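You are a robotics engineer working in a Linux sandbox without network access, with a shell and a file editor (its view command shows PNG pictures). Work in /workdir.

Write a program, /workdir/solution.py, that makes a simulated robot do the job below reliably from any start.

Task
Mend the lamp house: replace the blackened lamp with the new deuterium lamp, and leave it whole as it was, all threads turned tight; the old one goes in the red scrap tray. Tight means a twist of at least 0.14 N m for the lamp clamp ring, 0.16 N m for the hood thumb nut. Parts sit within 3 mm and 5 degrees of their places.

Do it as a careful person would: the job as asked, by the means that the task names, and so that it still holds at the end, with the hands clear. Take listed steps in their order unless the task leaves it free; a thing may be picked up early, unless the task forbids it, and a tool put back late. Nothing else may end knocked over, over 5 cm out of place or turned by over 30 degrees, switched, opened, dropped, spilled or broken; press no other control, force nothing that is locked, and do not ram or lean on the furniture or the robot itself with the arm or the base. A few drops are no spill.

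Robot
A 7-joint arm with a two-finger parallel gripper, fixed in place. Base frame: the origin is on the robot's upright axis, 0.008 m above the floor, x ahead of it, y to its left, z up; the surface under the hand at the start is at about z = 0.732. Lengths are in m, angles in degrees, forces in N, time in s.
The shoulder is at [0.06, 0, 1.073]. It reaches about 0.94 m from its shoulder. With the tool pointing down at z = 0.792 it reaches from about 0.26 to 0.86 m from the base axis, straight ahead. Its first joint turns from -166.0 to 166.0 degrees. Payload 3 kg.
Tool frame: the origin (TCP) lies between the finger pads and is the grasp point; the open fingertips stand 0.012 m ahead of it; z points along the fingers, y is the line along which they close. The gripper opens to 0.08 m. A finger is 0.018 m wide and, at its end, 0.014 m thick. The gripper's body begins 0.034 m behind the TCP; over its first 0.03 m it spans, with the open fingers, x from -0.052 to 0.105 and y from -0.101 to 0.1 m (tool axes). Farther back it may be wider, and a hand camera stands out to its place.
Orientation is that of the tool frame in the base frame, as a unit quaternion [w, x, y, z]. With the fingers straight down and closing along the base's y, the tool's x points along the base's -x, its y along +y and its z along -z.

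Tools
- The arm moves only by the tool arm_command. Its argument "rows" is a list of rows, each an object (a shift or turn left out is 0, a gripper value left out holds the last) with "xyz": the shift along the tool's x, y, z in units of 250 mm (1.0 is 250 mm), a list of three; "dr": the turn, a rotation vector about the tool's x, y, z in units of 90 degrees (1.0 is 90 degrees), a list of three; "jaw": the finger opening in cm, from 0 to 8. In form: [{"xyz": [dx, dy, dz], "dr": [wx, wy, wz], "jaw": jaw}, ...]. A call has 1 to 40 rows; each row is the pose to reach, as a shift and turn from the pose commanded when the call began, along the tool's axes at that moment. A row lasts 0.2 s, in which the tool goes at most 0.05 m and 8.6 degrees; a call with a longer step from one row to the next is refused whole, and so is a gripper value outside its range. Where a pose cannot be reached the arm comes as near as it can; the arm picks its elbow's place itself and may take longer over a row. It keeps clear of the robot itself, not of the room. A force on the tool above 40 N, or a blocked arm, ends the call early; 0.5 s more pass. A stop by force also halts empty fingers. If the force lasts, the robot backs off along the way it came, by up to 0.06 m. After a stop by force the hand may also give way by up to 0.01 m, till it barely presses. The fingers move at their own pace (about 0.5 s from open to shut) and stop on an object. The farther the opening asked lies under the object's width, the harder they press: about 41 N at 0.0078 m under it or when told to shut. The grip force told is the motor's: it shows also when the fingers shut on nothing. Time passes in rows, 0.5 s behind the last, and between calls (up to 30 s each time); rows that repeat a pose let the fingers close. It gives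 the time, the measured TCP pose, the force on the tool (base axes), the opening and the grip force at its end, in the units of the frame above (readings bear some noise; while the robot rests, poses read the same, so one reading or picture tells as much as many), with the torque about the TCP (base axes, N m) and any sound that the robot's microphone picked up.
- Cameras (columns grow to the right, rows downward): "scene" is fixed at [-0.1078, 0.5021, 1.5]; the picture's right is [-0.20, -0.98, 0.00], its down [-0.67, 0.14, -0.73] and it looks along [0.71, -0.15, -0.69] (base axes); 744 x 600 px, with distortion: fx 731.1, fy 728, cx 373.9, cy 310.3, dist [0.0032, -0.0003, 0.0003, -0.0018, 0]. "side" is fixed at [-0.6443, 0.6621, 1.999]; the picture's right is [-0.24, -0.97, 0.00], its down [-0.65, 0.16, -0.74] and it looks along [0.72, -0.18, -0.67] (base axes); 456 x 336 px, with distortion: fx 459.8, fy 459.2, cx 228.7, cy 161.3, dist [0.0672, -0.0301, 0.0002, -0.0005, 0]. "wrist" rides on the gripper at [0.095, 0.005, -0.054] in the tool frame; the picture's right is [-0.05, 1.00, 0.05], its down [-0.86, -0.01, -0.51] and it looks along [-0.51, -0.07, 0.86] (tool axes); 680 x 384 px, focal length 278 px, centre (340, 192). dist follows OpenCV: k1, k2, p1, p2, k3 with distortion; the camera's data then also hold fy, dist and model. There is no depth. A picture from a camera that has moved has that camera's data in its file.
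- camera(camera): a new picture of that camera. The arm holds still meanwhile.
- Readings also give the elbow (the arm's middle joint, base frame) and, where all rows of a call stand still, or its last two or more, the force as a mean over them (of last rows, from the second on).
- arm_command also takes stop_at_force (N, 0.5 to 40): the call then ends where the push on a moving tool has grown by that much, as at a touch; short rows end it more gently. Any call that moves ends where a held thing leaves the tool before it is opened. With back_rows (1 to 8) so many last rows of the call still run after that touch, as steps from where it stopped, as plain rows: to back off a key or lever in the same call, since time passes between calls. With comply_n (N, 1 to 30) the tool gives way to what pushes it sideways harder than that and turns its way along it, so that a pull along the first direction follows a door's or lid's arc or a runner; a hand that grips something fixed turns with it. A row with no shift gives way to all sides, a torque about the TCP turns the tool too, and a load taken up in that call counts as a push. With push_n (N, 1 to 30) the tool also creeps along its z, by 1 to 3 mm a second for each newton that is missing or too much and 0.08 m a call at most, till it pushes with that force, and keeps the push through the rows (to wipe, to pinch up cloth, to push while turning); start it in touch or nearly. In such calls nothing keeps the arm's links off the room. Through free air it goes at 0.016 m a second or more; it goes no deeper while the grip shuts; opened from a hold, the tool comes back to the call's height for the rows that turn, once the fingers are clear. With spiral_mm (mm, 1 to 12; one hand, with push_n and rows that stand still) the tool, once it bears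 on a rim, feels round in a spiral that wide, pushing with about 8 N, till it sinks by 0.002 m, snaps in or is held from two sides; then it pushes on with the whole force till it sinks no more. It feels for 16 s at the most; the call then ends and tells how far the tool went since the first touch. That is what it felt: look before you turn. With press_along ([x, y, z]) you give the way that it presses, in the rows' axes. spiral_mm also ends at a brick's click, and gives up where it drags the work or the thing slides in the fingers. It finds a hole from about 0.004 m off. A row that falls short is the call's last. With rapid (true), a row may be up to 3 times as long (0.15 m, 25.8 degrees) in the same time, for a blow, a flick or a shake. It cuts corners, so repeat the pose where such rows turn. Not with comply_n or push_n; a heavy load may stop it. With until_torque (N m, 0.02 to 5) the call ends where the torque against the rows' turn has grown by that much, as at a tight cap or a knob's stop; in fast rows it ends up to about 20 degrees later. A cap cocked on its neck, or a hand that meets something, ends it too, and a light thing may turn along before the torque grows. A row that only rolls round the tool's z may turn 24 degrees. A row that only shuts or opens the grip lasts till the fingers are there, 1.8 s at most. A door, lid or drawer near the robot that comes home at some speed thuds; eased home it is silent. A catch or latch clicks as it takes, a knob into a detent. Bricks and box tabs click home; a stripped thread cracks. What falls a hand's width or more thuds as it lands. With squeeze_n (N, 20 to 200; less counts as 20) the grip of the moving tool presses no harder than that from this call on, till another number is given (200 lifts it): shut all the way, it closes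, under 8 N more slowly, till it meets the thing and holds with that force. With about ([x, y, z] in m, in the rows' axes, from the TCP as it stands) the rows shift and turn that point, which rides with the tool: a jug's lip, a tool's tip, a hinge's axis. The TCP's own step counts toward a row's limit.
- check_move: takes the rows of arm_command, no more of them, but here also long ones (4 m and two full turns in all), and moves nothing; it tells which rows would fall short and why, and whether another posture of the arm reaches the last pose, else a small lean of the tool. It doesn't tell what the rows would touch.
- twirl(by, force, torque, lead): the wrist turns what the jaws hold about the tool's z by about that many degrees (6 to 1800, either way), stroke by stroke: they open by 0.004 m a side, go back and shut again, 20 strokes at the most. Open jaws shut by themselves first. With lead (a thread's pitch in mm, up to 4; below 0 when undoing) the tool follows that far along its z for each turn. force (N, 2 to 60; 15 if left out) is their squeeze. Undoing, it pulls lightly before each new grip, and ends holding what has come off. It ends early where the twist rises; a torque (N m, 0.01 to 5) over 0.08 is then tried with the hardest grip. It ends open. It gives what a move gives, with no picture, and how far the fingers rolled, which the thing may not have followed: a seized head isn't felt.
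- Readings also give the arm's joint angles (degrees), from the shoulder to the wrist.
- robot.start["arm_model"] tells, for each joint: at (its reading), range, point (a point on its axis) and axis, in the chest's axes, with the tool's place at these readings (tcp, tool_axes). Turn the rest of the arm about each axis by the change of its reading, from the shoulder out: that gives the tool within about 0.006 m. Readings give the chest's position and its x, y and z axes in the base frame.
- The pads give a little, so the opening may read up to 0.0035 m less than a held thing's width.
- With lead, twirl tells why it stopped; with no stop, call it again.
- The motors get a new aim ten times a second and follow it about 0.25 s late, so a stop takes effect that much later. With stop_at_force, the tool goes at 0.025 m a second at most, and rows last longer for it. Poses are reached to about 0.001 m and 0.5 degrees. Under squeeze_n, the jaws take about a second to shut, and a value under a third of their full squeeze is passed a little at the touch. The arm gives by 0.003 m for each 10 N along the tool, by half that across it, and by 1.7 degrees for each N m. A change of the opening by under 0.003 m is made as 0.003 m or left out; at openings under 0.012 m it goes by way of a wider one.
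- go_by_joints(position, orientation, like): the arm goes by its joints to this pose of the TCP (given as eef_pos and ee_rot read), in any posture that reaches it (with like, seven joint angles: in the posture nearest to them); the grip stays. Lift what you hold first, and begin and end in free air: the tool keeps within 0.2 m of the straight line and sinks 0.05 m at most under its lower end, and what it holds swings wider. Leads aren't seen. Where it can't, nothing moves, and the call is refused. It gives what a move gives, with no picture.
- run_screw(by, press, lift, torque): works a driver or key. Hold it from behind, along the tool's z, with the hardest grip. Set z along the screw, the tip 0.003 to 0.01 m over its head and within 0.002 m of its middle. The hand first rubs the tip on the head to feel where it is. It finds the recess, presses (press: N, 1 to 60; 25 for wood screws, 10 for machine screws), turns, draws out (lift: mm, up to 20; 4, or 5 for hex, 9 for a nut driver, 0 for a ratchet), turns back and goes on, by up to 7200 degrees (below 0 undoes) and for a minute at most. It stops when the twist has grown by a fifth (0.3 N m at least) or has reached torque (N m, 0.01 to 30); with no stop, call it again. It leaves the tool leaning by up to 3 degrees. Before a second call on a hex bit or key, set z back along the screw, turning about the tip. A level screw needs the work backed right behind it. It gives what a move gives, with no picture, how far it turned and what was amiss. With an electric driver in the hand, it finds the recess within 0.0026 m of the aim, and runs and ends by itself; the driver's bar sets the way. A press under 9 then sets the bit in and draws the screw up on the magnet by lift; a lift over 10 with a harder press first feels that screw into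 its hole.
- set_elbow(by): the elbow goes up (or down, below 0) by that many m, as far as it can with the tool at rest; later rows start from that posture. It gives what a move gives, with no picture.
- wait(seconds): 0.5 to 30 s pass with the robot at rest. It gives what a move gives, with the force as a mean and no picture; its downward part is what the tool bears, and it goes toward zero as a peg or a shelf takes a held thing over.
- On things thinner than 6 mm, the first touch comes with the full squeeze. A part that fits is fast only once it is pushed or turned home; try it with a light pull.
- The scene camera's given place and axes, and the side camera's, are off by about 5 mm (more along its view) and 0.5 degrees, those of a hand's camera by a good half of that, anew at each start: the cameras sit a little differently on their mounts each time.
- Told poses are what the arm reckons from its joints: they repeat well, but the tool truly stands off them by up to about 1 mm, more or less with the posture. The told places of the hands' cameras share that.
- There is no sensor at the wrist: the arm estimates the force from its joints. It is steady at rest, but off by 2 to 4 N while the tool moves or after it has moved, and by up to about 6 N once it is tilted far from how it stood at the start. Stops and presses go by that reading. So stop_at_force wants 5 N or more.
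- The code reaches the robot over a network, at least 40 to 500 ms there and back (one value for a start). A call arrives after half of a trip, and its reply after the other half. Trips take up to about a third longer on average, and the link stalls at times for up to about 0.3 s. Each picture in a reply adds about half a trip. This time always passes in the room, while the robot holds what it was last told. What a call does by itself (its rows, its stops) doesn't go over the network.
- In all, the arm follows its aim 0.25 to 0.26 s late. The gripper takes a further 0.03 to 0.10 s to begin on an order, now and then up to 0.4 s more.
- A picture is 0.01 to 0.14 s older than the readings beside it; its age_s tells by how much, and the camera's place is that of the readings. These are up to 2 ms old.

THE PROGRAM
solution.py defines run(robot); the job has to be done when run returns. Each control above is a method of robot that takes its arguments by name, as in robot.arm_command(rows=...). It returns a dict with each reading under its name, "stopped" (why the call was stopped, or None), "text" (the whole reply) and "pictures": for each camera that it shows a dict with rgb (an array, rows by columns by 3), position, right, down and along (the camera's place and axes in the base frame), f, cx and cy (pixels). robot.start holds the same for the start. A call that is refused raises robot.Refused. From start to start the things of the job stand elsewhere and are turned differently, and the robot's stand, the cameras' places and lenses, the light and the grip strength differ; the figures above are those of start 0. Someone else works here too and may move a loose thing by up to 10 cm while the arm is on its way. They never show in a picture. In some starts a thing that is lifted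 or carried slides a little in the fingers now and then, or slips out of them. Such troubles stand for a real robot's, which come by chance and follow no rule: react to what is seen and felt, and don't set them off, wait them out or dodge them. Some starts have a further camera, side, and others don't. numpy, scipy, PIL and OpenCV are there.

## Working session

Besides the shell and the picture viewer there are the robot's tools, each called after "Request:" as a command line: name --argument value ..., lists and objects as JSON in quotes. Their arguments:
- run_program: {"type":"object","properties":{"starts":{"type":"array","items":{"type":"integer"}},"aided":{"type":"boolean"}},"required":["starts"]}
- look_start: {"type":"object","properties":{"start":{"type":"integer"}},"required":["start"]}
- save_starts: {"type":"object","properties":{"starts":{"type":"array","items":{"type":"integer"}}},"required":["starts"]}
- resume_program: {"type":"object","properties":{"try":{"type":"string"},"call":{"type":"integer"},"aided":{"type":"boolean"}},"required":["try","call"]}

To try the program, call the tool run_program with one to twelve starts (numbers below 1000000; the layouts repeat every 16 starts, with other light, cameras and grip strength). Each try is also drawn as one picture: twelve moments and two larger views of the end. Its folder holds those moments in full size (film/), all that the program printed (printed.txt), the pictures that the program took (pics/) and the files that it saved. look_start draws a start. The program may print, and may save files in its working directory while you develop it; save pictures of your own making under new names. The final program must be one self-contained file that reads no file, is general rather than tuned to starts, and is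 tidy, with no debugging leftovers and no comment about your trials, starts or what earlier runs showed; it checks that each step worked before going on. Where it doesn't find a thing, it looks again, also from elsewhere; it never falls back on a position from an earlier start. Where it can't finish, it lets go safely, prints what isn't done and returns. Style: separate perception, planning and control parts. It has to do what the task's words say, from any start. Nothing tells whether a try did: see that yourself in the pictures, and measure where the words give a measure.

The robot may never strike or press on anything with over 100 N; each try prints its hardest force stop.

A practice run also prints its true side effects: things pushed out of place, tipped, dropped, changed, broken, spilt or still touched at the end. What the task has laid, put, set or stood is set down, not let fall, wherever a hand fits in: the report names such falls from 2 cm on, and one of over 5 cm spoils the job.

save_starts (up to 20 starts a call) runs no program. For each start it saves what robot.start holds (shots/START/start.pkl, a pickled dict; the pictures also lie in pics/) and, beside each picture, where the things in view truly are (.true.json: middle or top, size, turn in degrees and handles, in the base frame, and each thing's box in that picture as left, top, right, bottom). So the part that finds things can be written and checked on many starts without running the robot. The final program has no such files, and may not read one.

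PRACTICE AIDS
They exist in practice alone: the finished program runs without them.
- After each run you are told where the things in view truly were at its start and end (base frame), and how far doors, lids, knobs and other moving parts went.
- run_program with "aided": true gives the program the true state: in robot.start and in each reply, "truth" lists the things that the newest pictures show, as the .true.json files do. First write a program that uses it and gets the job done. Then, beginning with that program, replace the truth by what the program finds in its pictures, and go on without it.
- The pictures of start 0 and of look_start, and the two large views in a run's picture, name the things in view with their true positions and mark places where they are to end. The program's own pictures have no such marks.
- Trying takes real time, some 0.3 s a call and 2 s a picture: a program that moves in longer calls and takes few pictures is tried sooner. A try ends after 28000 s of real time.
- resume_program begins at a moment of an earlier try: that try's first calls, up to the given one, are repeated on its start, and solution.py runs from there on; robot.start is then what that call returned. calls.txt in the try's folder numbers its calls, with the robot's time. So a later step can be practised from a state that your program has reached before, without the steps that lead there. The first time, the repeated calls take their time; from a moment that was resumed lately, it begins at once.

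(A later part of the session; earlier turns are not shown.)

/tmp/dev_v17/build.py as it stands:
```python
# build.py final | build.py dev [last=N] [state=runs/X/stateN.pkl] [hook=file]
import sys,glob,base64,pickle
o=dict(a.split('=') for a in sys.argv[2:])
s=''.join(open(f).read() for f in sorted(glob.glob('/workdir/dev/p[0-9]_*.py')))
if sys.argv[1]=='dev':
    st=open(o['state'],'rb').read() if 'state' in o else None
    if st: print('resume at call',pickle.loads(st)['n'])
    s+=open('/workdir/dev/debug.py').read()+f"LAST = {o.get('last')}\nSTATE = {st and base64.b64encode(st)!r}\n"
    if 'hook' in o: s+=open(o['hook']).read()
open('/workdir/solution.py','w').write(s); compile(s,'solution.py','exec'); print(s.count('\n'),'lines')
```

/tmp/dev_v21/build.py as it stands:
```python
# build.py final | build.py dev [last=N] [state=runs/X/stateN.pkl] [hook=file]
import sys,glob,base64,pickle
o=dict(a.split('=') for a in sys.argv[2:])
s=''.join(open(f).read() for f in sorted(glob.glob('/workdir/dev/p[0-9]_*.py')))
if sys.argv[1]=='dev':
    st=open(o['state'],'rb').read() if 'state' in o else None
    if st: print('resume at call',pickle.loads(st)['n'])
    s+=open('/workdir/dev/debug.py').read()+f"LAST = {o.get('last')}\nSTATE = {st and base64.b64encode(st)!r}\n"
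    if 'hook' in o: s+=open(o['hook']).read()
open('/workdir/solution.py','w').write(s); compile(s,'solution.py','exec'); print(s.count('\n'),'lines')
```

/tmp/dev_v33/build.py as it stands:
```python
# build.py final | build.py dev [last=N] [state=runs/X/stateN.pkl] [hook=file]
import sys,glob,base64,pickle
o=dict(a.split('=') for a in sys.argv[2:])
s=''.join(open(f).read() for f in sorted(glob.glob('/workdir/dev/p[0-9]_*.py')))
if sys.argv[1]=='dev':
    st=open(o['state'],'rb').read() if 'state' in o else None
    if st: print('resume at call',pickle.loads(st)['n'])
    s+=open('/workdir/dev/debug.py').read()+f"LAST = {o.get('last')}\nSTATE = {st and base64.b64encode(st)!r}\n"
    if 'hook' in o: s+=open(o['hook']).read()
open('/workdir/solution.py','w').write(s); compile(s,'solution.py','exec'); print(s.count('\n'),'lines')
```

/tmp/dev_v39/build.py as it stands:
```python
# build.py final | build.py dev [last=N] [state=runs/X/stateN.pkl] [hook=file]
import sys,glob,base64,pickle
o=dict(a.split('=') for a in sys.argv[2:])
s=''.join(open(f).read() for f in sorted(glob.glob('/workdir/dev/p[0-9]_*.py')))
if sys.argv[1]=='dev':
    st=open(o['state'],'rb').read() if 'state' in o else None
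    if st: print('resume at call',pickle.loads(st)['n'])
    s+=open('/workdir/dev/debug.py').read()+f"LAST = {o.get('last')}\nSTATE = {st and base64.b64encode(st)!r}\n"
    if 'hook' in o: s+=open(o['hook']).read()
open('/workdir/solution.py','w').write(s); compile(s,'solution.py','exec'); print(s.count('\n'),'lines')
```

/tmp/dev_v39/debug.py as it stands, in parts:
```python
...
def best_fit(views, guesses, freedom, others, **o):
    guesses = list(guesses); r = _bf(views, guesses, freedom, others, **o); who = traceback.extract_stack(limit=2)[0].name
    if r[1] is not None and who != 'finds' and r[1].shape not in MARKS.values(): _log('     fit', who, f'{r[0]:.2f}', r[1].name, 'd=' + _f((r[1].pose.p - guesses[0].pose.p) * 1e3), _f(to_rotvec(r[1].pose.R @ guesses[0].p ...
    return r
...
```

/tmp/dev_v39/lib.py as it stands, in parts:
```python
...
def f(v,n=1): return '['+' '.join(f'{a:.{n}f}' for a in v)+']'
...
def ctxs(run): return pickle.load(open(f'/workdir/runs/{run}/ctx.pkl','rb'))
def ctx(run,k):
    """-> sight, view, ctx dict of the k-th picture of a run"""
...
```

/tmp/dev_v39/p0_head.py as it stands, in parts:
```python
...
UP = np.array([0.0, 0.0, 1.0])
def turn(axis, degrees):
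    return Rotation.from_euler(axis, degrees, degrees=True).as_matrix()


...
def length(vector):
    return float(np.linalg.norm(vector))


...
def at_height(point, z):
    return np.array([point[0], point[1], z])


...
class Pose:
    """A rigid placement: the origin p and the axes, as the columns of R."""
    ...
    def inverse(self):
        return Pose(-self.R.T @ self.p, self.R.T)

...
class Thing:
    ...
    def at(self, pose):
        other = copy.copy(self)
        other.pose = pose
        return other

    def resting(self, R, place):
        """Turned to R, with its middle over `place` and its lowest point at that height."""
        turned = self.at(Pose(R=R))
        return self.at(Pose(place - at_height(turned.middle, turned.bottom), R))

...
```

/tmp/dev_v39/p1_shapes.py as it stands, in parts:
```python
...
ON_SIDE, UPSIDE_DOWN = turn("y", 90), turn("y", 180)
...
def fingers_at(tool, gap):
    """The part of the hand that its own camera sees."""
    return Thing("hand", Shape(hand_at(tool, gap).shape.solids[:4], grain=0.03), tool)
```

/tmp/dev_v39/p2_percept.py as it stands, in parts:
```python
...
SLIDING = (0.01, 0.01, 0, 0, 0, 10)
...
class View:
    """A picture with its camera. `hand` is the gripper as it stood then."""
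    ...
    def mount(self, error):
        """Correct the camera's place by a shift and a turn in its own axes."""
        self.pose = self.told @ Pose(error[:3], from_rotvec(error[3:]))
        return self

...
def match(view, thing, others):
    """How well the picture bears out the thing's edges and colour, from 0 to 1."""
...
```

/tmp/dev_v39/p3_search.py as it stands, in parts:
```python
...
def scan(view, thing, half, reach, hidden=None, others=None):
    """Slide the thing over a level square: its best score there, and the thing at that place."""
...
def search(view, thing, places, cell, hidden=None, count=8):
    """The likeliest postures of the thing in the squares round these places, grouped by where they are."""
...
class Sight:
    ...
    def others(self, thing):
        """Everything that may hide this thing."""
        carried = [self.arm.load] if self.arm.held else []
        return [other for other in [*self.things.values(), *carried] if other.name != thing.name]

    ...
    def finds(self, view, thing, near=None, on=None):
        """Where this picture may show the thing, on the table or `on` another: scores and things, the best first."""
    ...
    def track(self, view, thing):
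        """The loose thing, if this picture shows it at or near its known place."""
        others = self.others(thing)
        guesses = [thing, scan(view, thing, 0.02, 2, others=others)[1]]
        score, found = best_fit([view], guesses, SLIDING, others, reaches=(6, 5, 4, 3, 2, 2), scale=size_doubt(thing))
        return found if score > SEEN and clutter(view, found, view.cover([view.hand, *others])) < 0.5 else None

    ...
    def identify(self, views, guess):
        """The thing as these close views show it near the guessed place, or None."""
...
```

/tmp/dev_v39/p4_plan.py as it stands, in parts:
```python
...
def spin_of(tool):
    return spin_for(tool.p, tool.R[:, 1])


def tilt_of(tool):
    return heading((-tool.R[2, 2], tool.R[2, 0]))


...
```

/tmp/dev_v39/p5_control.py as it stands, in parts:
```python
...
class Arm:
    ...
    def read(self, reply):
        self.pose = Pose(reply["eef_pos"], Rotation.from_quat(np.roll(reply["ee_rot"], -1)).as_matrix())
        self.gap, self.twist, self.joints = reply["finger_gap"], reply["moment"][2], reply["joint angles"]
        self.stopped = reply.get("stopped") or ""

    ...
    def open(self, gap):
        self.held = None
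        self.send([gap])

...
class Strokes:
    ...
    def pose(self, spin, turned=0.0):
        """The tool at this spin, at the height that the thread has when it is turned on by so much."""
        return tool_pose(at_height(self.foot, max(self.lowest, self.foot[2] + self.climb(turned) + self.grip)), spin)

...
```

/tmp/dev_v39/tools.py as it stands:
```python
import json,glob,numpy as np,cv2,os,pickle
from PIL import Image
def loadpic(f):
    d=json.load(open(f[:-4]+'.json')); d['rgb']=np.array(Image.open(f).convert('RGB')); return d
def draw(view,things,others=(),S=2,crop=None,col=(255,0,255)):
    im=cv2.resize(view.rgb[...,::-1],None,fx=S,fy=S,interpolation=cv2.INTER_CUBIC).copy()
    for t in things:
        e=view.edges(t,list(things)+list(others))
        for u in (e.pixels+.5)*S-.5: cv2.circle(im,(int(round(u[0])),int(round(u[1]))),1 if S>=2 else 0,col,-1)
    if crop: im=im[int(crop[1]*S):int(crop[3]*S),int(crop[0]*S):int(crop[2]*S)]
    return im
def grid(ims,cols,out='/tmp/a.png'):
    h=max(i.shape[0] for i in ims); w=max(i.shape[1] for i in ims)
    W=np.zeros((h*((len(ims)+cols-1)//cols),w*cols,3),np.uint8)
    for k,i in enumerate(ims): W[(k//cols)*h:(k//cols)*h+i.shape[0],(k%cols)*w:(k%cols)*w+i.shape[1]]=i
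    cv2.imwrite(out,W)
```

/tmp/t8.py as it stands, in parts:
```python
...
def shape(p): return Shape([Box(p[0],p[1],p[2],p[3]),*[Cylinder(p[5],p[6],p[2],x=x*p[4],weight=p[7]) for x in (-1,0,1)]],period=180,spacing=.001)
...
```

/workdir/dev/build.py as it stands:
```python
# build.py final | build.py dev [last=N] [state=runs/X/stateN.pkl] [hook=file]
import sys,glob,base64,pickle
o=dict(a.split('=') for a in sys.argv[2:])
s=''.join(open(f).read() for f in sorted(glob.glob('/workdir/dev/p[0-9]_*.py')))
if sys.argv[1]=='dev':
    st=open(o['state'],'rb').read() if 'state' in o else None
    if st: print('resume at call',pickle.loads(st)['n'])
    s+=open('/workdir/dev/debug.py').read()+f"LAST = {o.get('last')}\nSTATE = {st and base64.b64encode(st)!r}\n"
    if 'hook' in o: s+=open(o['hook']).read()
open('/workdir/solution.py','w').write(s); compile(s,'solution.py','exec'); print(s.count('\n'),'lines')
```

Request:
run_program --starts '[7008,7009,7010,7011,7012,7013,7014,7015,7016,7017,7018,7019]'

```text
start 7008: the program ran to its end; ended at 1224 s after 565 calls; force stops 0; side effects: none; picture: runs/039_start7008/film.png
truly, at the start (base frame, m): new deuterium lamp middle [0.363, 0.523, 0.763], turned -155.0 degrees; lamp hood middle [0.561, 0.398, 0.81], turned -44.0 degrees; hood thumb nut middle [0.523, 0.434, 0.851], turned 19.0 degrees; hood thumb nut middle [0.599, 0.362, 0.85], turned 131.0 degrees; red scrap tray top [0.753, 0.228, 0.736], turned -58.0 degrees
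truly, at the end (base frame, m): new deuterium lamp middle [0.56, 0.397, 0.798], turned 138.0 degrees; lamp hood middle [0.56, 0.398, 0.81], turned -43.0 degrees; hood thumb nut middle [0.522, 0.433, 0.849], turned 152.0 degrees; hood thumb nut middle [0.598, 0.361, 0.849], turned 38.0 degrees; blackened lamp middle [0.752, 0.23, 0.767], turned -58.0 degrees; red scrap tray top [0.754, 0.228, 0.736], turned -58.0 degrees; lamp house base middle [0.563, 0.395, 0.789], turned -44.0 degrees
The lamp house is mended.

start 7009: the program ran to its end; ended at 1055 s after 522 calls; force stops 0; side effects: none; picture: runs/039_start7009/film.png
truly, at the start (base frame, m): new deuterium lamp middle [0.365, 0.611, 0.772], turned 130.0 degrees; lamp hood middle [0.573, 0.519, 0.818], turned -53.0 degrees; hood thumb nut middle [0.541, 0.561, 0.858], turned -53.0 degrees; hood thumb nut middle [0.605, 0.477, 0.858], turned 42.0 degrees; red scrap tray top [0.777, 0.349, 0.744], turned -54.0 degrees; lamp holder middle [0.443, 0.662, 0.752], turned -49.0 degrees; lamp house base middle [0.575, 0.516, 0.798], turned -53.0 degrees
truly, at the end (base frame, m): new deuterium lamp middle [0.573, 0.52, 0.807], turned 126.0 degrees; lamp hood middle [0.573, 0.52, 0.818], turned -53.0 degrees; hood thumb nut middle [0.541, 0.562, 0.858], turned -146.0 degrees; hood thumb nut middle [0.605, 0.478, 0.858], turned -62.0 degrees; blackened lamp middle [0.779, 0.348, 0.776], turned -105.0 degrees; red scrap tray top [0.778, 0.349, 0.744], turned -54.0 degrees; lamp house base middle [0.575, 0.518, 0.798], turned -52.0 degrees
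The lamp house is mended.

start 7010: the program ran to its end; ended at 1359 s after 569 calls; force stops 0; side effects: none; picture: runs/039_start7010/film.png
truly, at the start (base frame, m): new deuterium lamp middle [0.39, 0.463, 0.748], turned 123.0 degrees; lamp hood middle [0.607, 0.44, 0.812], turned -39.0 degrees; hood thumb nut middle [0.565, 0.474, 0.852], turned -39.0 degrees; hood thumb nut middle [0.649, 0.407, 0.852], turned -39.0 degrees; red scrap tray top [0.838, 0.281, 0.736], turned -49.0 degrees; lamp holder middle [0.451, 0.548, 0.744], turned -36.0 degrees
truly, at the end (base frame, m): new deuterium lamp middle [0.606, 0.44, 0.801], turned 142.0 degrees; lamp hood middle [0.607, 0.439, 0.812], turned -39.0 degrees; hood thumb nut middle [0.565, 0.473, 0.852], turned -135.0 degrees; hood thumb nut middle [0.648, 0.406, 0.852], turned -52.0 degrees; blackened lamp middle [0.837, 0.283, 0.769], turned -29.0 degrees; red scrap tray top [0.839, 0.281, 0.736], turned -49.0 degrees; lamp house base middle [0.609, 0.437, 0.791], turned -39.0 degrees; lamp holder middle [0.451, 0.548, 0.744], turned -36.0 degrees
The lamp house is mended.

start 7011: the program ran to its end; ended at 1142 s after 553 calls; force stops 0; side effects: none; picture: runs/039_start7011/film.png
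truly, at the start (base frame, m): new deuterium lamp middle [0.073, 0.542, 0.761], turned 99.0 degrees; lamp hood middle [0.102, 0.62, 0.806], turned -7.0 degrees; hood thumb nut middle [0.052, 0.626, 0.844], turned -7.0 degrees; hood thumb nut middle [0.153, 0.613, 0.846], turned -83.0 degrees; red scrap tray top [0.401, 0.652, 0.735], turned 14.0 degrees; lamp house base middle [0.105, 0.619, 0.787], turned -7.0 degrees; lamp holder middle [-0.144, 0.662, 0.742], turned 36.0 degrees
truly, at the end (base frame, m): new deuterium lamp middle [0.103, 0.618, 0.795], turned 173.0 degrees; lamp hood middle [0.103, 0.618, 0.806], turned -7.0 degrees; hood thumb nut middle [0.052, 0.624, 0.844], turned -70.0 degrees; hood thumb nut middle [0.153, 0.612, 0.844], turned -10.0 degrees; blackened lamp middle [0.401, 0.653, 0.765], turned -27.0 degrees; red scrap tray top [0.401, 0.653, 0.735], turned 14.0 degrees; lamp house base middle [0.106, 0.617, 0.787], turned -7.0 degrees; lamp holder middle [-0.144, 0.662, 0.742], turned 36.0 degrees
The lamp house is mended.

start 7012: the program ran to its end; ended at 1238 s after 513 calls; force stops 0; side effects: none; picture: runs/039_start7012/film.png
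truly, at the start (base frame, m): new deuterium lamp middle [0.322, 0.537, 0.765], turned -101.0 degrees; lamp hood middle [0.393, 0.609, 0.811], turned -30.0 degrees; hood thumb nut middle [0.348, 0.635, 0.851], turned 142.0 degrees; hood thumb nut middle [0.438, 0.583, 0.85], turned -30.0 degrees; red scrap tray top [0.645, 0.458, 0.738], turned -40.0 degrees; lamp house base middle [0.396, 0.607, 0.791], turned -30.0 degrees; lamp holder middle [0.166, 0.727, 0.746], turned -19.0 degrees
truly, at the end (base frame, m): new deuterium lamp middle [0.391, 0.611, 0.8], turned -29.0 degrees; lamp hood middle [0.391, 0.612, 0.811], turned -30.0 degrees; hood thumb nut middle [0.347, 0.637, 0.85], turned -149.0 degrees; hood thumb nut middle [0.436, 0.585, 0.85], turned -52.0 degrees; blackened lamp middle [0.644, 0.458, 0.769], turned -60.0 degrees; red scrap tray top [0.645, 0.458, 0.738], turned -40.0 degrees; lamp house base middle [0.394, 0.609, 0.791], turned -30.0 degrees
The lamp house is mended.

start 7013: the program ran to its end; ended at 1046 s after 481 calls; force stops 0; side effects: none; picture: runs/039_start7013/film.png
truly, at the start (base frame, m): new deuterium lamp middle [0.533, 0.424, 0.778], turned -82.0 degrees; lamp hood middle [0.628, 0.098, 0.824], turned -74.0 degrees; hood thumb nut middle [0.614, 0.148, 0.864], turned -74.0 degrees; hood thumb nut middle [0.642, 0.047, 0.865], turned 50.0 degrees; red scrap tray top [0.744, -0.222, 0.75], turned -92.0 degrees
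truly, at the end (base frame, m): new deuterium lamp middle [0.627, 0.099, 0.813], turned -75.0 degrees; lamp hood middle [0.627, 0.099, 0.824], turned -74.0 degrees; hood thumb nut middle [0.612, 0.15, 0.864], turned 1.0 degrees; hood thumb nut middle [0.641, 0.049, 0.864], turned 33.0 degrees; blackened lamp middle [0.745, -0.222, 0.782], turned -103.0 degrees; red scrap tray top [0.744, -0.223, 0.75], turned -92.0 degrees; lamp house base middle [0.627, 0.096, 0.804], turned -74.0 degrees; lamp holder middle [0.599, 0.33, 0.758], turned -29.0 degrees; leaflet middle [0.815, 0.245, 0.876], turned -85.0 degrees
The lamp house is mended.

start 7014: the program ran to its end; ended at 988 s after 469 calls; force stops 0; side effects: none; picture: runs/039_start7014/film.png
truly, at the start (base frame, m): new deuterium lamp middle [0.433, 0.47, 0.771], turned 1.0 degrees; lamp hood middle [0.604, 0.336, 0.816], turned -36.0 degrees; hood thumb nut middle [0.563, 0.367, 0.855], turned 76.0 degrees; hood thumb nut middle [0.646, 0.306, 0.856], turned -73.0 degrees; red scrap tray top [0.805, 0.165, 0.743], turned -63.0 degrees; lamp house base middle [0.607, 0.334, 0.796], turned -36.0 degrees
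truly, at the end (base frame, m): new deuterium lamp middle [0.604, 0.336, 0.805], turned -37.0 degrees; lamp hood middle [0.604, 0.336, 0.816], turned -36.0 degrees; hood thumb nut middle [0.562, 0.366, 0.855], turned 21.0 degrees; hood thumb nut middle [0.646, 0.305, 0.855], turned -154.0 degrees; blackened lamp middle [0.804, 0.165, 0.774], turned -53.0 degrees; red scrap tray top [0.805, 0.165, 0.743], turned -63.0 degrees; lamp house base middle [0.607, 0.334, 0.796], turned -36.0 degrees
The lamp house is mended.

start 7015: the program ran to its end; ended at 1179 s after 585 calls; force stops 0; side effects: none; picture: runs/039_start7015/film.png
truly, at the start (base frame, m): new deuterium lamp middle [0.456, 0.809, 0.775], turned 72.0 degrees; lamp hood middle [0.495, 0.569, 0.82], turned -39.0 degrees; hood thumb nut middle [0.455, 0.602, 0.858], turned -39.0 degrees; hood thumb nut middle [0.534, 0.537, 0.858], turned -39.0 degrees; red scrap tray top [0.748, 0.396, 0.748], turned -31.0 degrees
truly, at the end (base frame, m): new deuterium lamp middle [0.494, 0.569, 0.809], turned -39.0 degrees; lamp hood middle [0.494, 0.569, 0.82], turned -40.0 degrees; hood thumb nut middle [0.455, 0.601, 0.858], turned -112.0 degrees; hood thumb nut middle [0.533, 0.536, 0.858], turned -173.0 degrees; blackened lamp middle [0.746, 0.398, 0.779], turned -71.0 degrees; red scrap tray top [0.748, 0.396, 0.748], turned -31.0 degrees; lamp house base middle [0.497, 0.567, 0.8], turned -40.0 degrees
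The lamp house is mended.

start 7016: the program ran to its end; ended at 1068 s after 445 calls; force stops 0; side effects: none; picture: runs/039_start7016/film.png
truly, at the start (base frame, m): new deuterium lamp middle [0.254, 0.662, 0.775], turned -86.0 degrees; lamp hood middle [0.429, 0.582, 0.822], turned -53.0 degrees; hood thumb nut middle [0.396, 0.625, 0.863], turned 136.0 degrees; hood thumb nut middle [0.461, 0.539, 0.864], turned 104.0 degrees; red scrap tray top [0.69, 0.466, 0.746], turned -27.0 degrees; lamp house base middle [0.431, 0.579, 0.801], turned -53.0 degrees; red scrap tray middle [0.69, 0.466, 0.757], turned -27.0 degrees
truly, at the end (base frame, m): new deuterium lamp middle [0.429, 0.581, 0.81], turned -53.0 degrees; lamp hood middle [0.429, 0.581, 0.822], turned -54.0 degrees; hood thumb nut middle [0.397, 0.624, 0.862], turned 11.0 degrees; hood thumb nut middle [0.461, 0.537, 0.862], turned 70.0 degrees; blackened lamp middle [0.691, 0.466, 0.778], turned -77.0 degrees; red scrap tray top [0.69, 0.466, 0.746], turned -27.0 degrees; lamp house base middle [0.431, 0.578, 0.801], turned -54.0 degrees
The lamp house is mended.

start 7017: the program ran to its end; ended at 1196 s after 691 calls; force stops 0; side effects: none; picture: runs/039_start7017/film.png
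truly, at the start (base frame, m): new deuterium lamp middle [0.223, 0.829, 0.782], turned 177.0 degrees; lamp hood middle [0.385, 0.557, 0.829], turned -13.0 degrees; hood thumb nut middle [0.333, 0.569, 0.87], turned 114.0 degrees; hood thumb nut middle [0.438, 0.544, 0.871], turned 148.0 degrees; red scrap tray top [0.67, 0.466, 0.753], turned -18.0 degrees
truly, at the end (base frame, m): new deuterium lamp middle [0.384, 0.557, 0.818], turned 162.0 degrees; heat shield middle [0.505, 0.338, 0.785], turned -3.0 degrees; lamp hood middle [0.125, 0.437, 0.803], turned 6.0 degrees; lamp clamp ring middle [0.384, 0.557, 0.801], turned 8.0 degrees; hood thumb nut middle [0.185, 0.597, 0.758], turned 152.0 degrees; hood thumb nut middle [0.386, 0.377, 0.758], turned -25.0 degrees; blackened lamp middle [0.669, 0.465, 0.785], turned -38.0 degrees; red scrap tray top [0.67, 0.467, 0.753], turned -18.0 degrees; lamp house base middle [0.387, 0.556, 0.808], turned -14.0 degrees; red scrap tray middle [0.67, 0.467, 0.763], turned -18.0 degrees
Trouble: the heat shield does not go home.
Trouble: the heat shield does not go home.
Trouble: the heat shield does not go home.
Trouble: the heat shield does not go home.
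Not done: fit the heat shield; fit the hood; fit the right nut; fit the left nut; check the result

start 7018: the program ran to its end; ended at 1052 s after 509 calls; force stops 0; side effects: none; picture: runs/039_start7018/film.png
truly, at the start (base frame, m): new deuterium lamp middle [0.306, 0.635, 0.766], turned 18.0 degrees; lamp hood middle [0.523, 0.504, 0.811], turned -65.0 degrees; hood thumb nut middle [0.502, 0.551, 0.85], turned -65.0 degrees; hood thumb nut middle [0.545, 0.457, 0.85], turned -65.0 degrees; red scrap tray top [0.749, 0.276, 0.739], turned -43.0 degrees; lamp house base middle [0.525, 0.501, 0.792], turned -65.0 degrees
truly, at the end (base frame, m): new deuterium lamp middle [0.522, 0.503, 0.8], turned 116.0 degrees; lamp hood middle [0.522, 0.503, 0.811], turned -64.0 degrees; hood thumb nut middle [0.5, 0.549, 0.85], turned -136.0 degrees; hood thumb nut middle [0.544, 0.456, 0.85], turned 118.0 degrees; blackened lamp middle [0.75, 0.277, 0.77], turned -93.0 degrees; red scrap tray top [0.75, 0.276, 0.739], turned -43.0 degrees; lamp house base middle [0.523, 0.5, 0.792], turned -65.0 degrees; lamp holder middle [0.384, 0.655, 0.746], turned -52.0 degrees
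The lamp house is mended.

start 7019: the program ran to its end; ended at 1230 s after 571 calls; force stops 0; side effects: none; picture: runs/039_start7019/film.png
truly, at the start (base frame, m): new deuterium lamp middle [0.167, 0.722, 0.767], turned 177.0 degrees; lamp hood middle [0.354, 0.66, 0.813], turned -52.0 degrees; hood thumb nut middle [0.322, 0.701, 0.854], turned -81.0 degrees; hood thumb nut middle [0.386, 0.619, 0.852], turned -52.0 degrees; red scrap tray top [0.622, 0.569, 0.739], turned -36.0 degrees; lamp house base middle [0.356, 0.657, 0.792], turned -52.0 degrees; lamp holder middle [0.242, 0.767, 0.747], turned -66.0 degrees
truly, at the end (base frame, m): new deuterium lamp middle [0.354, 0.661, 0.801], turned 128.0 degrees; lamp hood middle [0.353, 0.661, 0.813], turned -52.0 degrees; hood thumb nut middle [0.321, 0.702, 0.852], turned 83.0 degrees; hood thumb nut middle [0.385, 0.619, 0.852], turned 64.0 degrees; blackened lamp middle [0.621, 0.57, 0.77], turned -66.0 degrees; red scrap tray top [0.622, 0.57, 0.739], turned -36.0 degrees; lamp house base middle [0.355, 0.658, 0.792], turned -52.0 degrees
Trouble: the new lamp slipped out of the fingers.
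The lamp house is mended.
```

```bash
cd /workdir; ls runs/039_start7017 runs/039_start7017/pics | tr '\n' ' ' | sed 's/[0-9]*_[a-z]*.json //g'; echo; sed -n '440,470p' runs/039_start7017/calls.txt | cut -c1-200
```

```text
runs/039_start7017: calls.txt film film.png pics printed.txt solution.py  runs/039_start7017/pics: 000_scene.png 000_side.png 000_wrist.png 001_scene.png 004_wrist.png 006_wrist.png 008_wrist.png 012_wrist.png 016_wrist.png 034_wrist.png 036_wrist.png 040_wrist.png 082_wrist.png 084_wrist.png 087_wrist.png 095_wrist.png 127_wrist.png 129_wrist.png 131_wrist.png 139_wrist.png 144_wrist.png 147_wrist.png 150_wrist.png 159_wrist.png 164_wrist.png 167_wrist.png 169_wrist.png 177_wrist.png 266_wrist.png 268_wrist.png 270_wrist.png 278_wrist.png 283_wrist.png 285_wrist.png 287_wrist.png 295_wrist.png 297_wrist.png 302_wrist.png 304_wrist.png 306_wrist.png 314_wrist.png 319_wrist.png 321_wrist.png 323_wrist.png 333_wrist.png 335_wrist.png 340_wrist.png 342_wrist.png 345_wrist.png 409_wrist.png 411_wrist.png 414_wrist.png 416_wrist.png 419_wrist.png 424_wrist.png 426_wrist.png 428_wrist.png 436_wrist.png 438_wrist.png 443_wrist.png 445_wrist.png 447_wrist.png 454_wrist.png 459_wrist.png 461_wrist.png 465_wrist.png 521_wrist.png 528_wrist.png 534_wrist.png 536_wrist.png 538_wrist.png 595_wrist.png 603_wrist.png 608_wrist.png 610_wrist.png 612_wrist.png 668_wrist.png 675_wrist.png 680_wrist.png 682_wrist.png 685_wrist.png 741_wrist.png 
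440 845.1 s arm_command
441 846.1 s arm_command
442 847.8 s arm_command
443 849.1 s arm_command
444 850.1 s arm_command
445 851.2 s arm_command
446 853.0 s arm_command
447 854.3 s arm_command
448 855.3 s arm_command
449 856.4 s arm_command
450 858.2 s arm_command
451 859.5 s arm_command
452 860.5 s arm_command
453 861.6 s arm_command
454 863.3 s arm_command
455 864.6 s arm_command
456 865.7 s arm_command
457 866.7 s arm_command
458 868.4 s arm_command
459 869.9 s arm_command
460 870.9 s arm_command
461 871.9 s arm_command
462 873.6 s arm_command
463 875.1 s arm_command
464 876.1 s arm_command
465 877.2 s arm_command
466 878.9 s arm_command
467 880.2 s arm_command
468 881.3 s arm_command
469 883.1 s arm_command
470 886.5 s arm_command
```

View /workdir/runs/039_start7017/film.png

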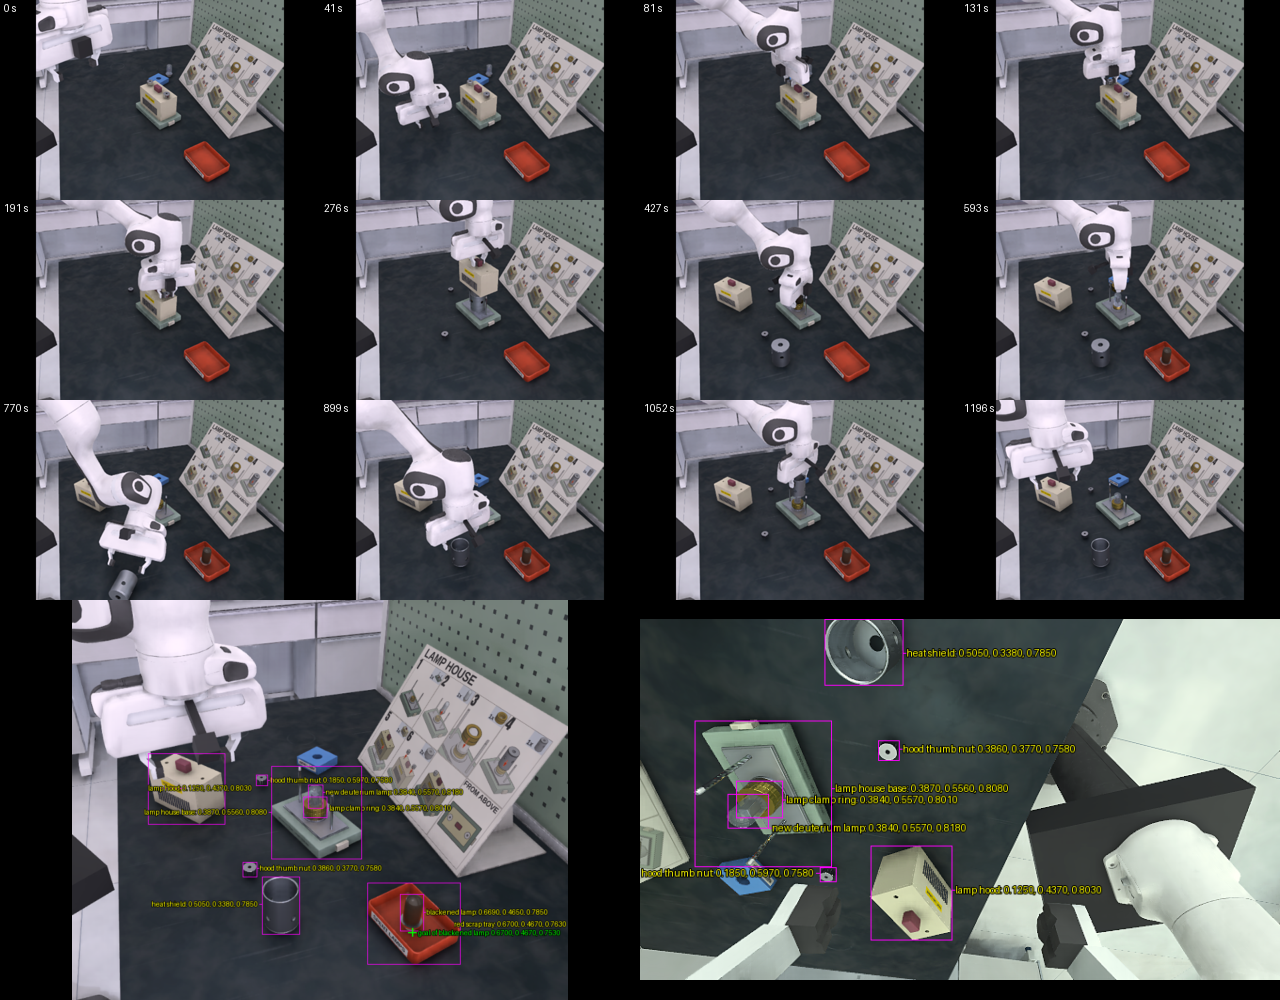

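```bash
cd /workdir; python3 - <<'E'
from PIL import Image, ImageDraw
ks=[167,169,268,270,285,287,302,304,306,321,323,335,409,411,414,416]
W=Image.new('RGB',(4*453,4*256))
for i,k in enumerate(ks):
    im=Image.open(f'runs/039_start7017/pics/{k}_wrist.png').convert('RGB').resize((453,256)); ImageDraw.Draw(im).text((5,5),str(k),fill='yellow'); W.paste(im,(i%4*453,i//4*256))
W.save('/tmp/m7017.png')
E
python3 dev/build.py dev last=9
```

```text
2183 lines
```

View /tmp/m7017.png

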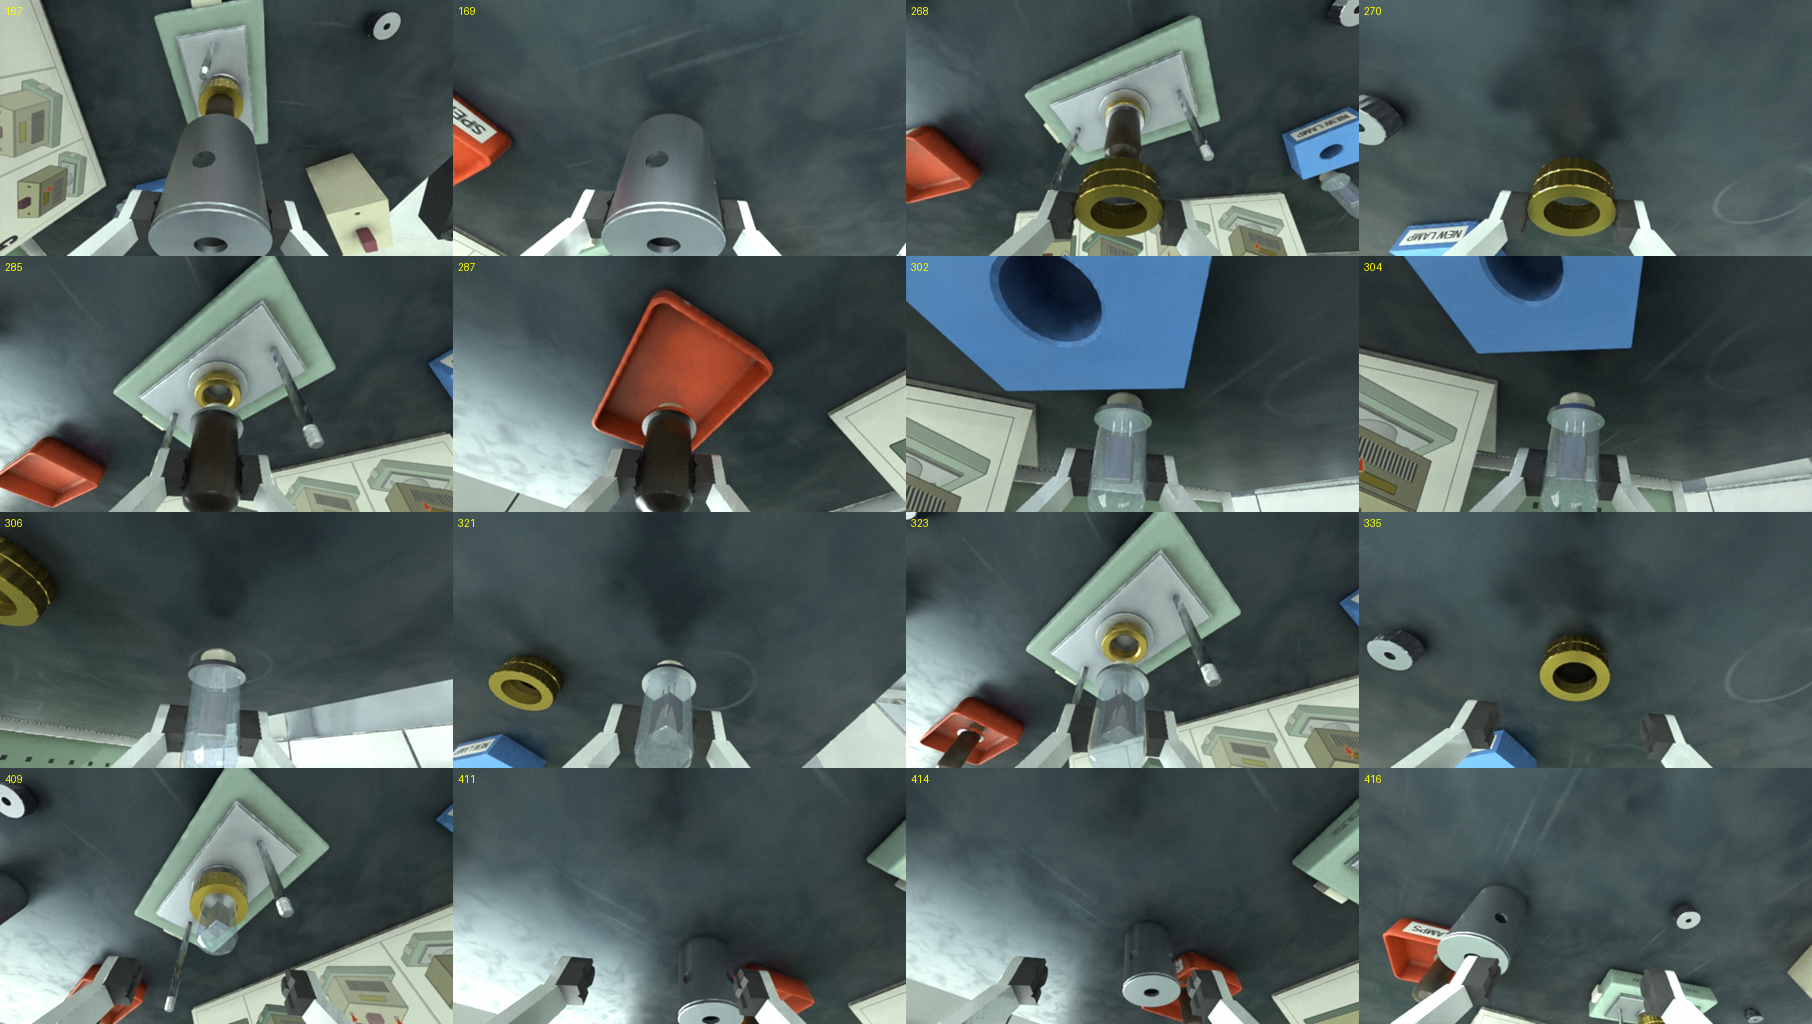

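Request:
run_program --starts '[7017]' --aided true

```text
start 7017: the program ran to its end; ended at 713 s after 359 calls; force stops 0; side effects: none; picture: runs/040_start7017/film.png
truly, at the start (base frame, m): new deuterium lamp middle [0.223, 0.829, 0.782], turned 177.0 degrees; lamp hood middle [0.385, 0.557, 0.829], turned -13.0 degrees; hood thumb nut middle [0.333, 0.569, 0.87], turned 114.0 degrees; hood thumb nut middle [0.438, 0.544, 0.871], turned 148.0 degrees; red scrap tray top [0.67, 0.466, 0.753], turned -18.0 degrees
truly, at the end (base frame, m): new deuterium lamp middle [0.385, 0.556, 0.818], turned 165.0 degrees; heat shield middle [0.246, 0.397, 0.785], turned -10.0 degrees; lamp hood middle [0.526, 0.297, 0.803], turned -42.0 degrees; lamp clamp ring middle [0.385, 0.556, 0.801], turned 12.0 degrees; hood thumb nut middle [0.185, 0.616, 0.758], turned 162.0 degrees; hood thumb nut middle [0.366, 0.377, 0.758], turned -23.0 degrees; blackened lamp middle [0.67, 0.466, 0.785], turned -38.0 degrees; red scrap tray top [0.67, 0.467, 0.753], turned -18.0 degrees; lamp house base middle [0.388, 0.555, 0.808], turned -13.0 degrees
-1@0/0s 0@0/0s 1@29/60s 2@72/162s 3@109/248s 4@125/280s 5@141/311s 6@232/464s 7@250/496s 8@285/556s The lamp house is mended.
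```

```bash
cd /workdir; cat > /tmp/t3.py <<'E'
exec(open('/workdir/dev/lib.py').read())
C=ctxs('040_start7017'); S,v,c=ctx('040_start7017',len(C)-1)
tfc=v.told.inverse()@Pose(*c['hand'])
def V(k,gap=0.08):
    w=View(loadpic(f'/workdir/runs/039_start7017/pics/{k}_wrist.png')).mount(S.mounts['wrist']); w.hand=fingers_at(w.told@tfc,gap); return w
d=lambda t:t and f"{f(t.middle*1e3)} yaw={t.pose.yaw:.0f} tilt={t.pose.tilt:.0f}"
for k in (169,411,414,416,419,424): w=V(k); print(k,f(w.hand.pose.p*1e3),spin_of(w.hand.pose),tilt_of(w.hand.pose))
sh=S.things.pop('heat shield'); S.things.pop('hood')
g=sh.at(Pose(at_height(V(169).hand.pose.p,S.level),sh.pose.R))
print('track',d(S.track(V(411),g)))
vs=[V(414),V(416)]
for w in vs: print([(round(s,2),d(t)) for s,t in S.finds(w,g,near=g.middle)])
r=S.identify(vs,g); print(d(r),[match(w,r,S.others(r)) for w in vs])
for R in (np.eye(3),UPSIDE_DOWN):
    for yaw in range(0,90,15):
        s,t=best_fit(vs,[r.resting(turn('z',yaw)@R,at_height(r.middle,S.level))],SLIDING,S.others(r)); print(round(s,2),d(t),[round(match(w,t,S.others(t)),2) for w in vs+[V(419)]])
E
python3 /tmp/t3.py
```

```text
169 [504.7 336.4 831.6] 90.06723441456694 0.11065414896065826
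411 [506.1 337.2 846.1] -35.33232716097763 -0.15156570331702454
414 [506.0 337.5 871.9] -30.134050389985163 -0.10416007304480228
416 [506.3 337.3 871.4] 50.13996756486887 -0.10810561419925777
419 [603.7 369.2 845.2] -77.67152762784985 59.73550258590811
424 [590.8 383.4 810.7] -79.35831606548663 59.71931020859002
track None
[]
[]Traceback (most recent call last):
  File "/tmp/t3.py", line 13, in <module>
    r=S.identify(vs,g); print(d(r),[match(w,r,S.others(r)) for w in vs])
                                              ~~~~~~~~^^^
  File "/workdir/dev/p3_search.py", line 160, in others
    return [other for other in [*self.things.values(), *carried] if other.name != thing.name]
                                                                                  ^^^^^^^^^^
AttributeError: 'NoneType' object has no attribute 'name'
```

```bash
cd /workdir; cat > dev/flip_test.py <<'E'
exec(open('/workdir/dev/lib.py').read())
import re
from multiprocessing import Pool
KEY={'nut':'thumb nut','ring':'clamp ring','shield':'heat shield'}
def flips(t):
    over=t.pose@Pose(UP*t.height,UPSIDE_DOWN)
    return [t.at(over@Pose(R=turn('z',y))) for y in np.arange(0,t.shape.period or 1,15)]
cases=[]
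for d in sorted(glob.glob('/workdir/runs/0[23]*_start*')):
    run=d.split('/')[-1]
    if not os.path.exists(d+'/log.txt') or not os.path.exists(d+'/ctx.pkl') or run.startswith(('024','031','034')): continue
    last=None
    for l in open(d+'/log.txt'):
        m=re.search(r'PIC (\d+)',l)
        if m: last=int(m[1])
        m=re.search(r'fit track (\S+) (.*?) d=',l)
        if m and m[2].split()[-1] in KEY and float(m[1])>0.55: cases.append((run,last,m[2]))
def one(c):
    run,k,name=c
    try: S,v,c=ctx(run,k)
    except Exception: return None
    if name not in S.things: return None
    th=S.things[name]; o=S.others(th)
    s,t=best_fit([v],[th,scan(v,th,0.02,2,others=o)[1]],SLIDING,o,reaches=(6,5,4,3,2,2))
    s2,t2=best_fit([v],flips(t),SLIDING,o)
    T=[x for x in c['truth'] if KEY[name.split()[-1]] in x['name'] and 'centre' in x and length(x['centre']-t.middle)<0.008]
    return name.split()[-1],run,k,round(s,2),round(s2,2),round(t.pose.tilt),T[0].get('tilt') if T else None
if __name__=='__main__':
    with Pool(2) as P: R=[r for r in P.map(one,cases,4) if r]
    pickle.dump(R,open('/tmp/flip.pkl','wb'))
    for n in KEY:
        for lo,hi in ((0,10),(10,80),(80,100),(100,181)):
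            x=np.array([r[3]-r[4] for r in R if r[0]==n and lo<=r[5]<hi])
            if len(x): print(n,lo,len(x),np.round(np.percentile(x,[0,5,25,50,100]),2))
    for r in R:
        if r[3]-r[4]<0.0: print(*r)
E
time python3 dev/flip_test.py; cat >> /tmp/t3.py <<'E'
E
python3 - <<'E'
s=open('/tmp/t3.py').read()
s=s[:s.index("print('track'")].replace("for k in (169,411","for k in () and (169,411")
open('/tmp/t3b.py','w').write(s)
E
cat > /tmp/t4.py <<'E'
exec(open('/tmp/t3b.py').read())
vs=[V(414),V(416)]
for k in (411,414,416): print(k,[(round(s,2),d(t)) for s,t in S.finds(V(k),g)])
for yaw in range(0,90,30):
    r=S.identify(vs,g.at(Pose(g.pose.p+(0.0013,0.0009,0),turn('z',yaw)))); print('id',d(r),r and [match(w,r,S.others(r)) for w in vs])
E
python3 /tmp/t4.py
```

```text
nut 0 167 [0.07 0.29 0.47 0.51 0.64]
nut 10 9 [0.22 0.24 0.31 0.43 0.52]
nut 80 3 [0.06 0.06 0.06 0.07 0.42]
ring 0 84 [0.06 0.3  0.32 0.32 0.42]
ring 10 7 [0.06 0.12 0.26 0.34 0.42]
shield 0 65 [0.01 0.06 0.1  0.14 0.26]
shield 10 2 [0.11 0.11 0.11 0.12 0.12]
shield 80 5 [-0.02 -0.02 -0.02  0.    0.09]
shield 021_start34 56 0.81 0.83 90 90
shield 037_start308 175 0.77 0.79 90 90
411 [(np.float64(0.62), '[733.5 388.1 777.4] yaw=-11 tilt=90'), (np.float64(0.61), '[587.8 382.3 785.3] yaw=57 tilt=0')]
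414 [(np.float64(0.77), '[588.9 382.3 785.3] yaw=-145 tilt=180'), (np.float64(0.47), '[667.2 408.2 777.4] yaw=-71 tilt=90')]
416 [(np.float64(0.64), '[587.1 378.9 785.3] yaw=-102 tilt=180'), (np.float64(0.55), '[166.9 466.4 777.4] yaw=143 tilt=90')]
id [590.6 383.1 784.7] yaw=179 tilt=178 [0.7778333816854228, 0.7403899636214996]
id [590.6 383.1 784.7] yaw=179 tilt=178 [0.7778333816854228, 0.7403899636214996]
id [590.6 383.1 784.7] yaw=179 tilt=178 [0.7778333816854228, 0.7403899636214996]
real	0m22.170s
user	0m39.762s
sys	0m2.836s
```

```bash
cd /workdir; cat > /tmp/t4.py <<'E'
exec(open('/tmp/t3b.py').read())
def flips(t):
    over=t.pose@Pose(UP*t.height,UPSIDE_DOWN)
    return [t.at(over@Pose(R=turn('z',y))) for y in np.arange(0,t.shape.period or 1,15)]
o=S.others(g)
for ks,p in (((411,414,416,419),(0.5895,0.3825)),((521,528,603,675),None)):
    for k in ks:
        w=V(k); q=p or w.hand.pose.p[:2]
        t=g.at(Pose((*q,S.level)))
        s2,t2=best_fit([w],flips(t),SLIDING,o); s1,t1=best_fit([w],flips(t2),SLIDING,o)
        print(k,'up',round(s1,2),d(t1),'down',round(s2,2),d(t2))
E
python3 /tmp/t4.py; python3 - <<'E'
from PIL import Image, ImageDraw
ks=[419,424,436,438,454,459,528,603]
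W=Image.new('RGB',(4*453,2*256))
for i,k in enumerate(ks):
    im=Image.open(f'/workdir/runs/039_start7017/pics/{k}_wrist.png').convert('RGB').resize((453,256)); ImageDraw.Draw(im).text((5,5),str(k),fill='yellow'); W.paste(im,(i%4*453,i//4*256))
W.save('/tmp/m7017b.png')
E
```

```text
411 up 0.64 [587.9 382.2 785.3] yaw=-38 tilt=0 down 0.62 [587.7 382.2 785.3] yaw=120 tilt=180
414 up 0.78 [589.0 382.4 785.3] yaw=-39 tilt=0 down 0.78 [588.9 382.3 785.3] yaw=109 tilt=180
416 up 0.76 [589.7 382.2 785.3] yaw=52 tilt=0 down 0.74 [589.7 382.1 785.3] yaw=155 tilt=180
419 up 1.0 [590.5 383.3 785.3] yaw=15 tilt=0 down 0.66 [590.6 383.3 785.3] yaw=150 tilt=180
521 up 0.29 [504.3 336.4 785.3] yaw=1 tilt=0 down 0.24 [504.8 336.5 785.3] yaw=126 tilt=180
528 up 0.72 [504.1 337.0 785.3] yaw=24 tilt=0 down 0.87 [504.1 337.0 785.3] yaw=174 tilt=180
603 up 0.74 [504.6 336.9 785.3] yaw=43 tilt=0 down 0.88 [504.6 336.9 785.3] yaw=179 tilt=180
675 up 0.73 [505.3 336.4 785.3] yaw=26 tilt=0 down 0.87 [505.3 336.5 785.3] yaw=167 tilt=180
```

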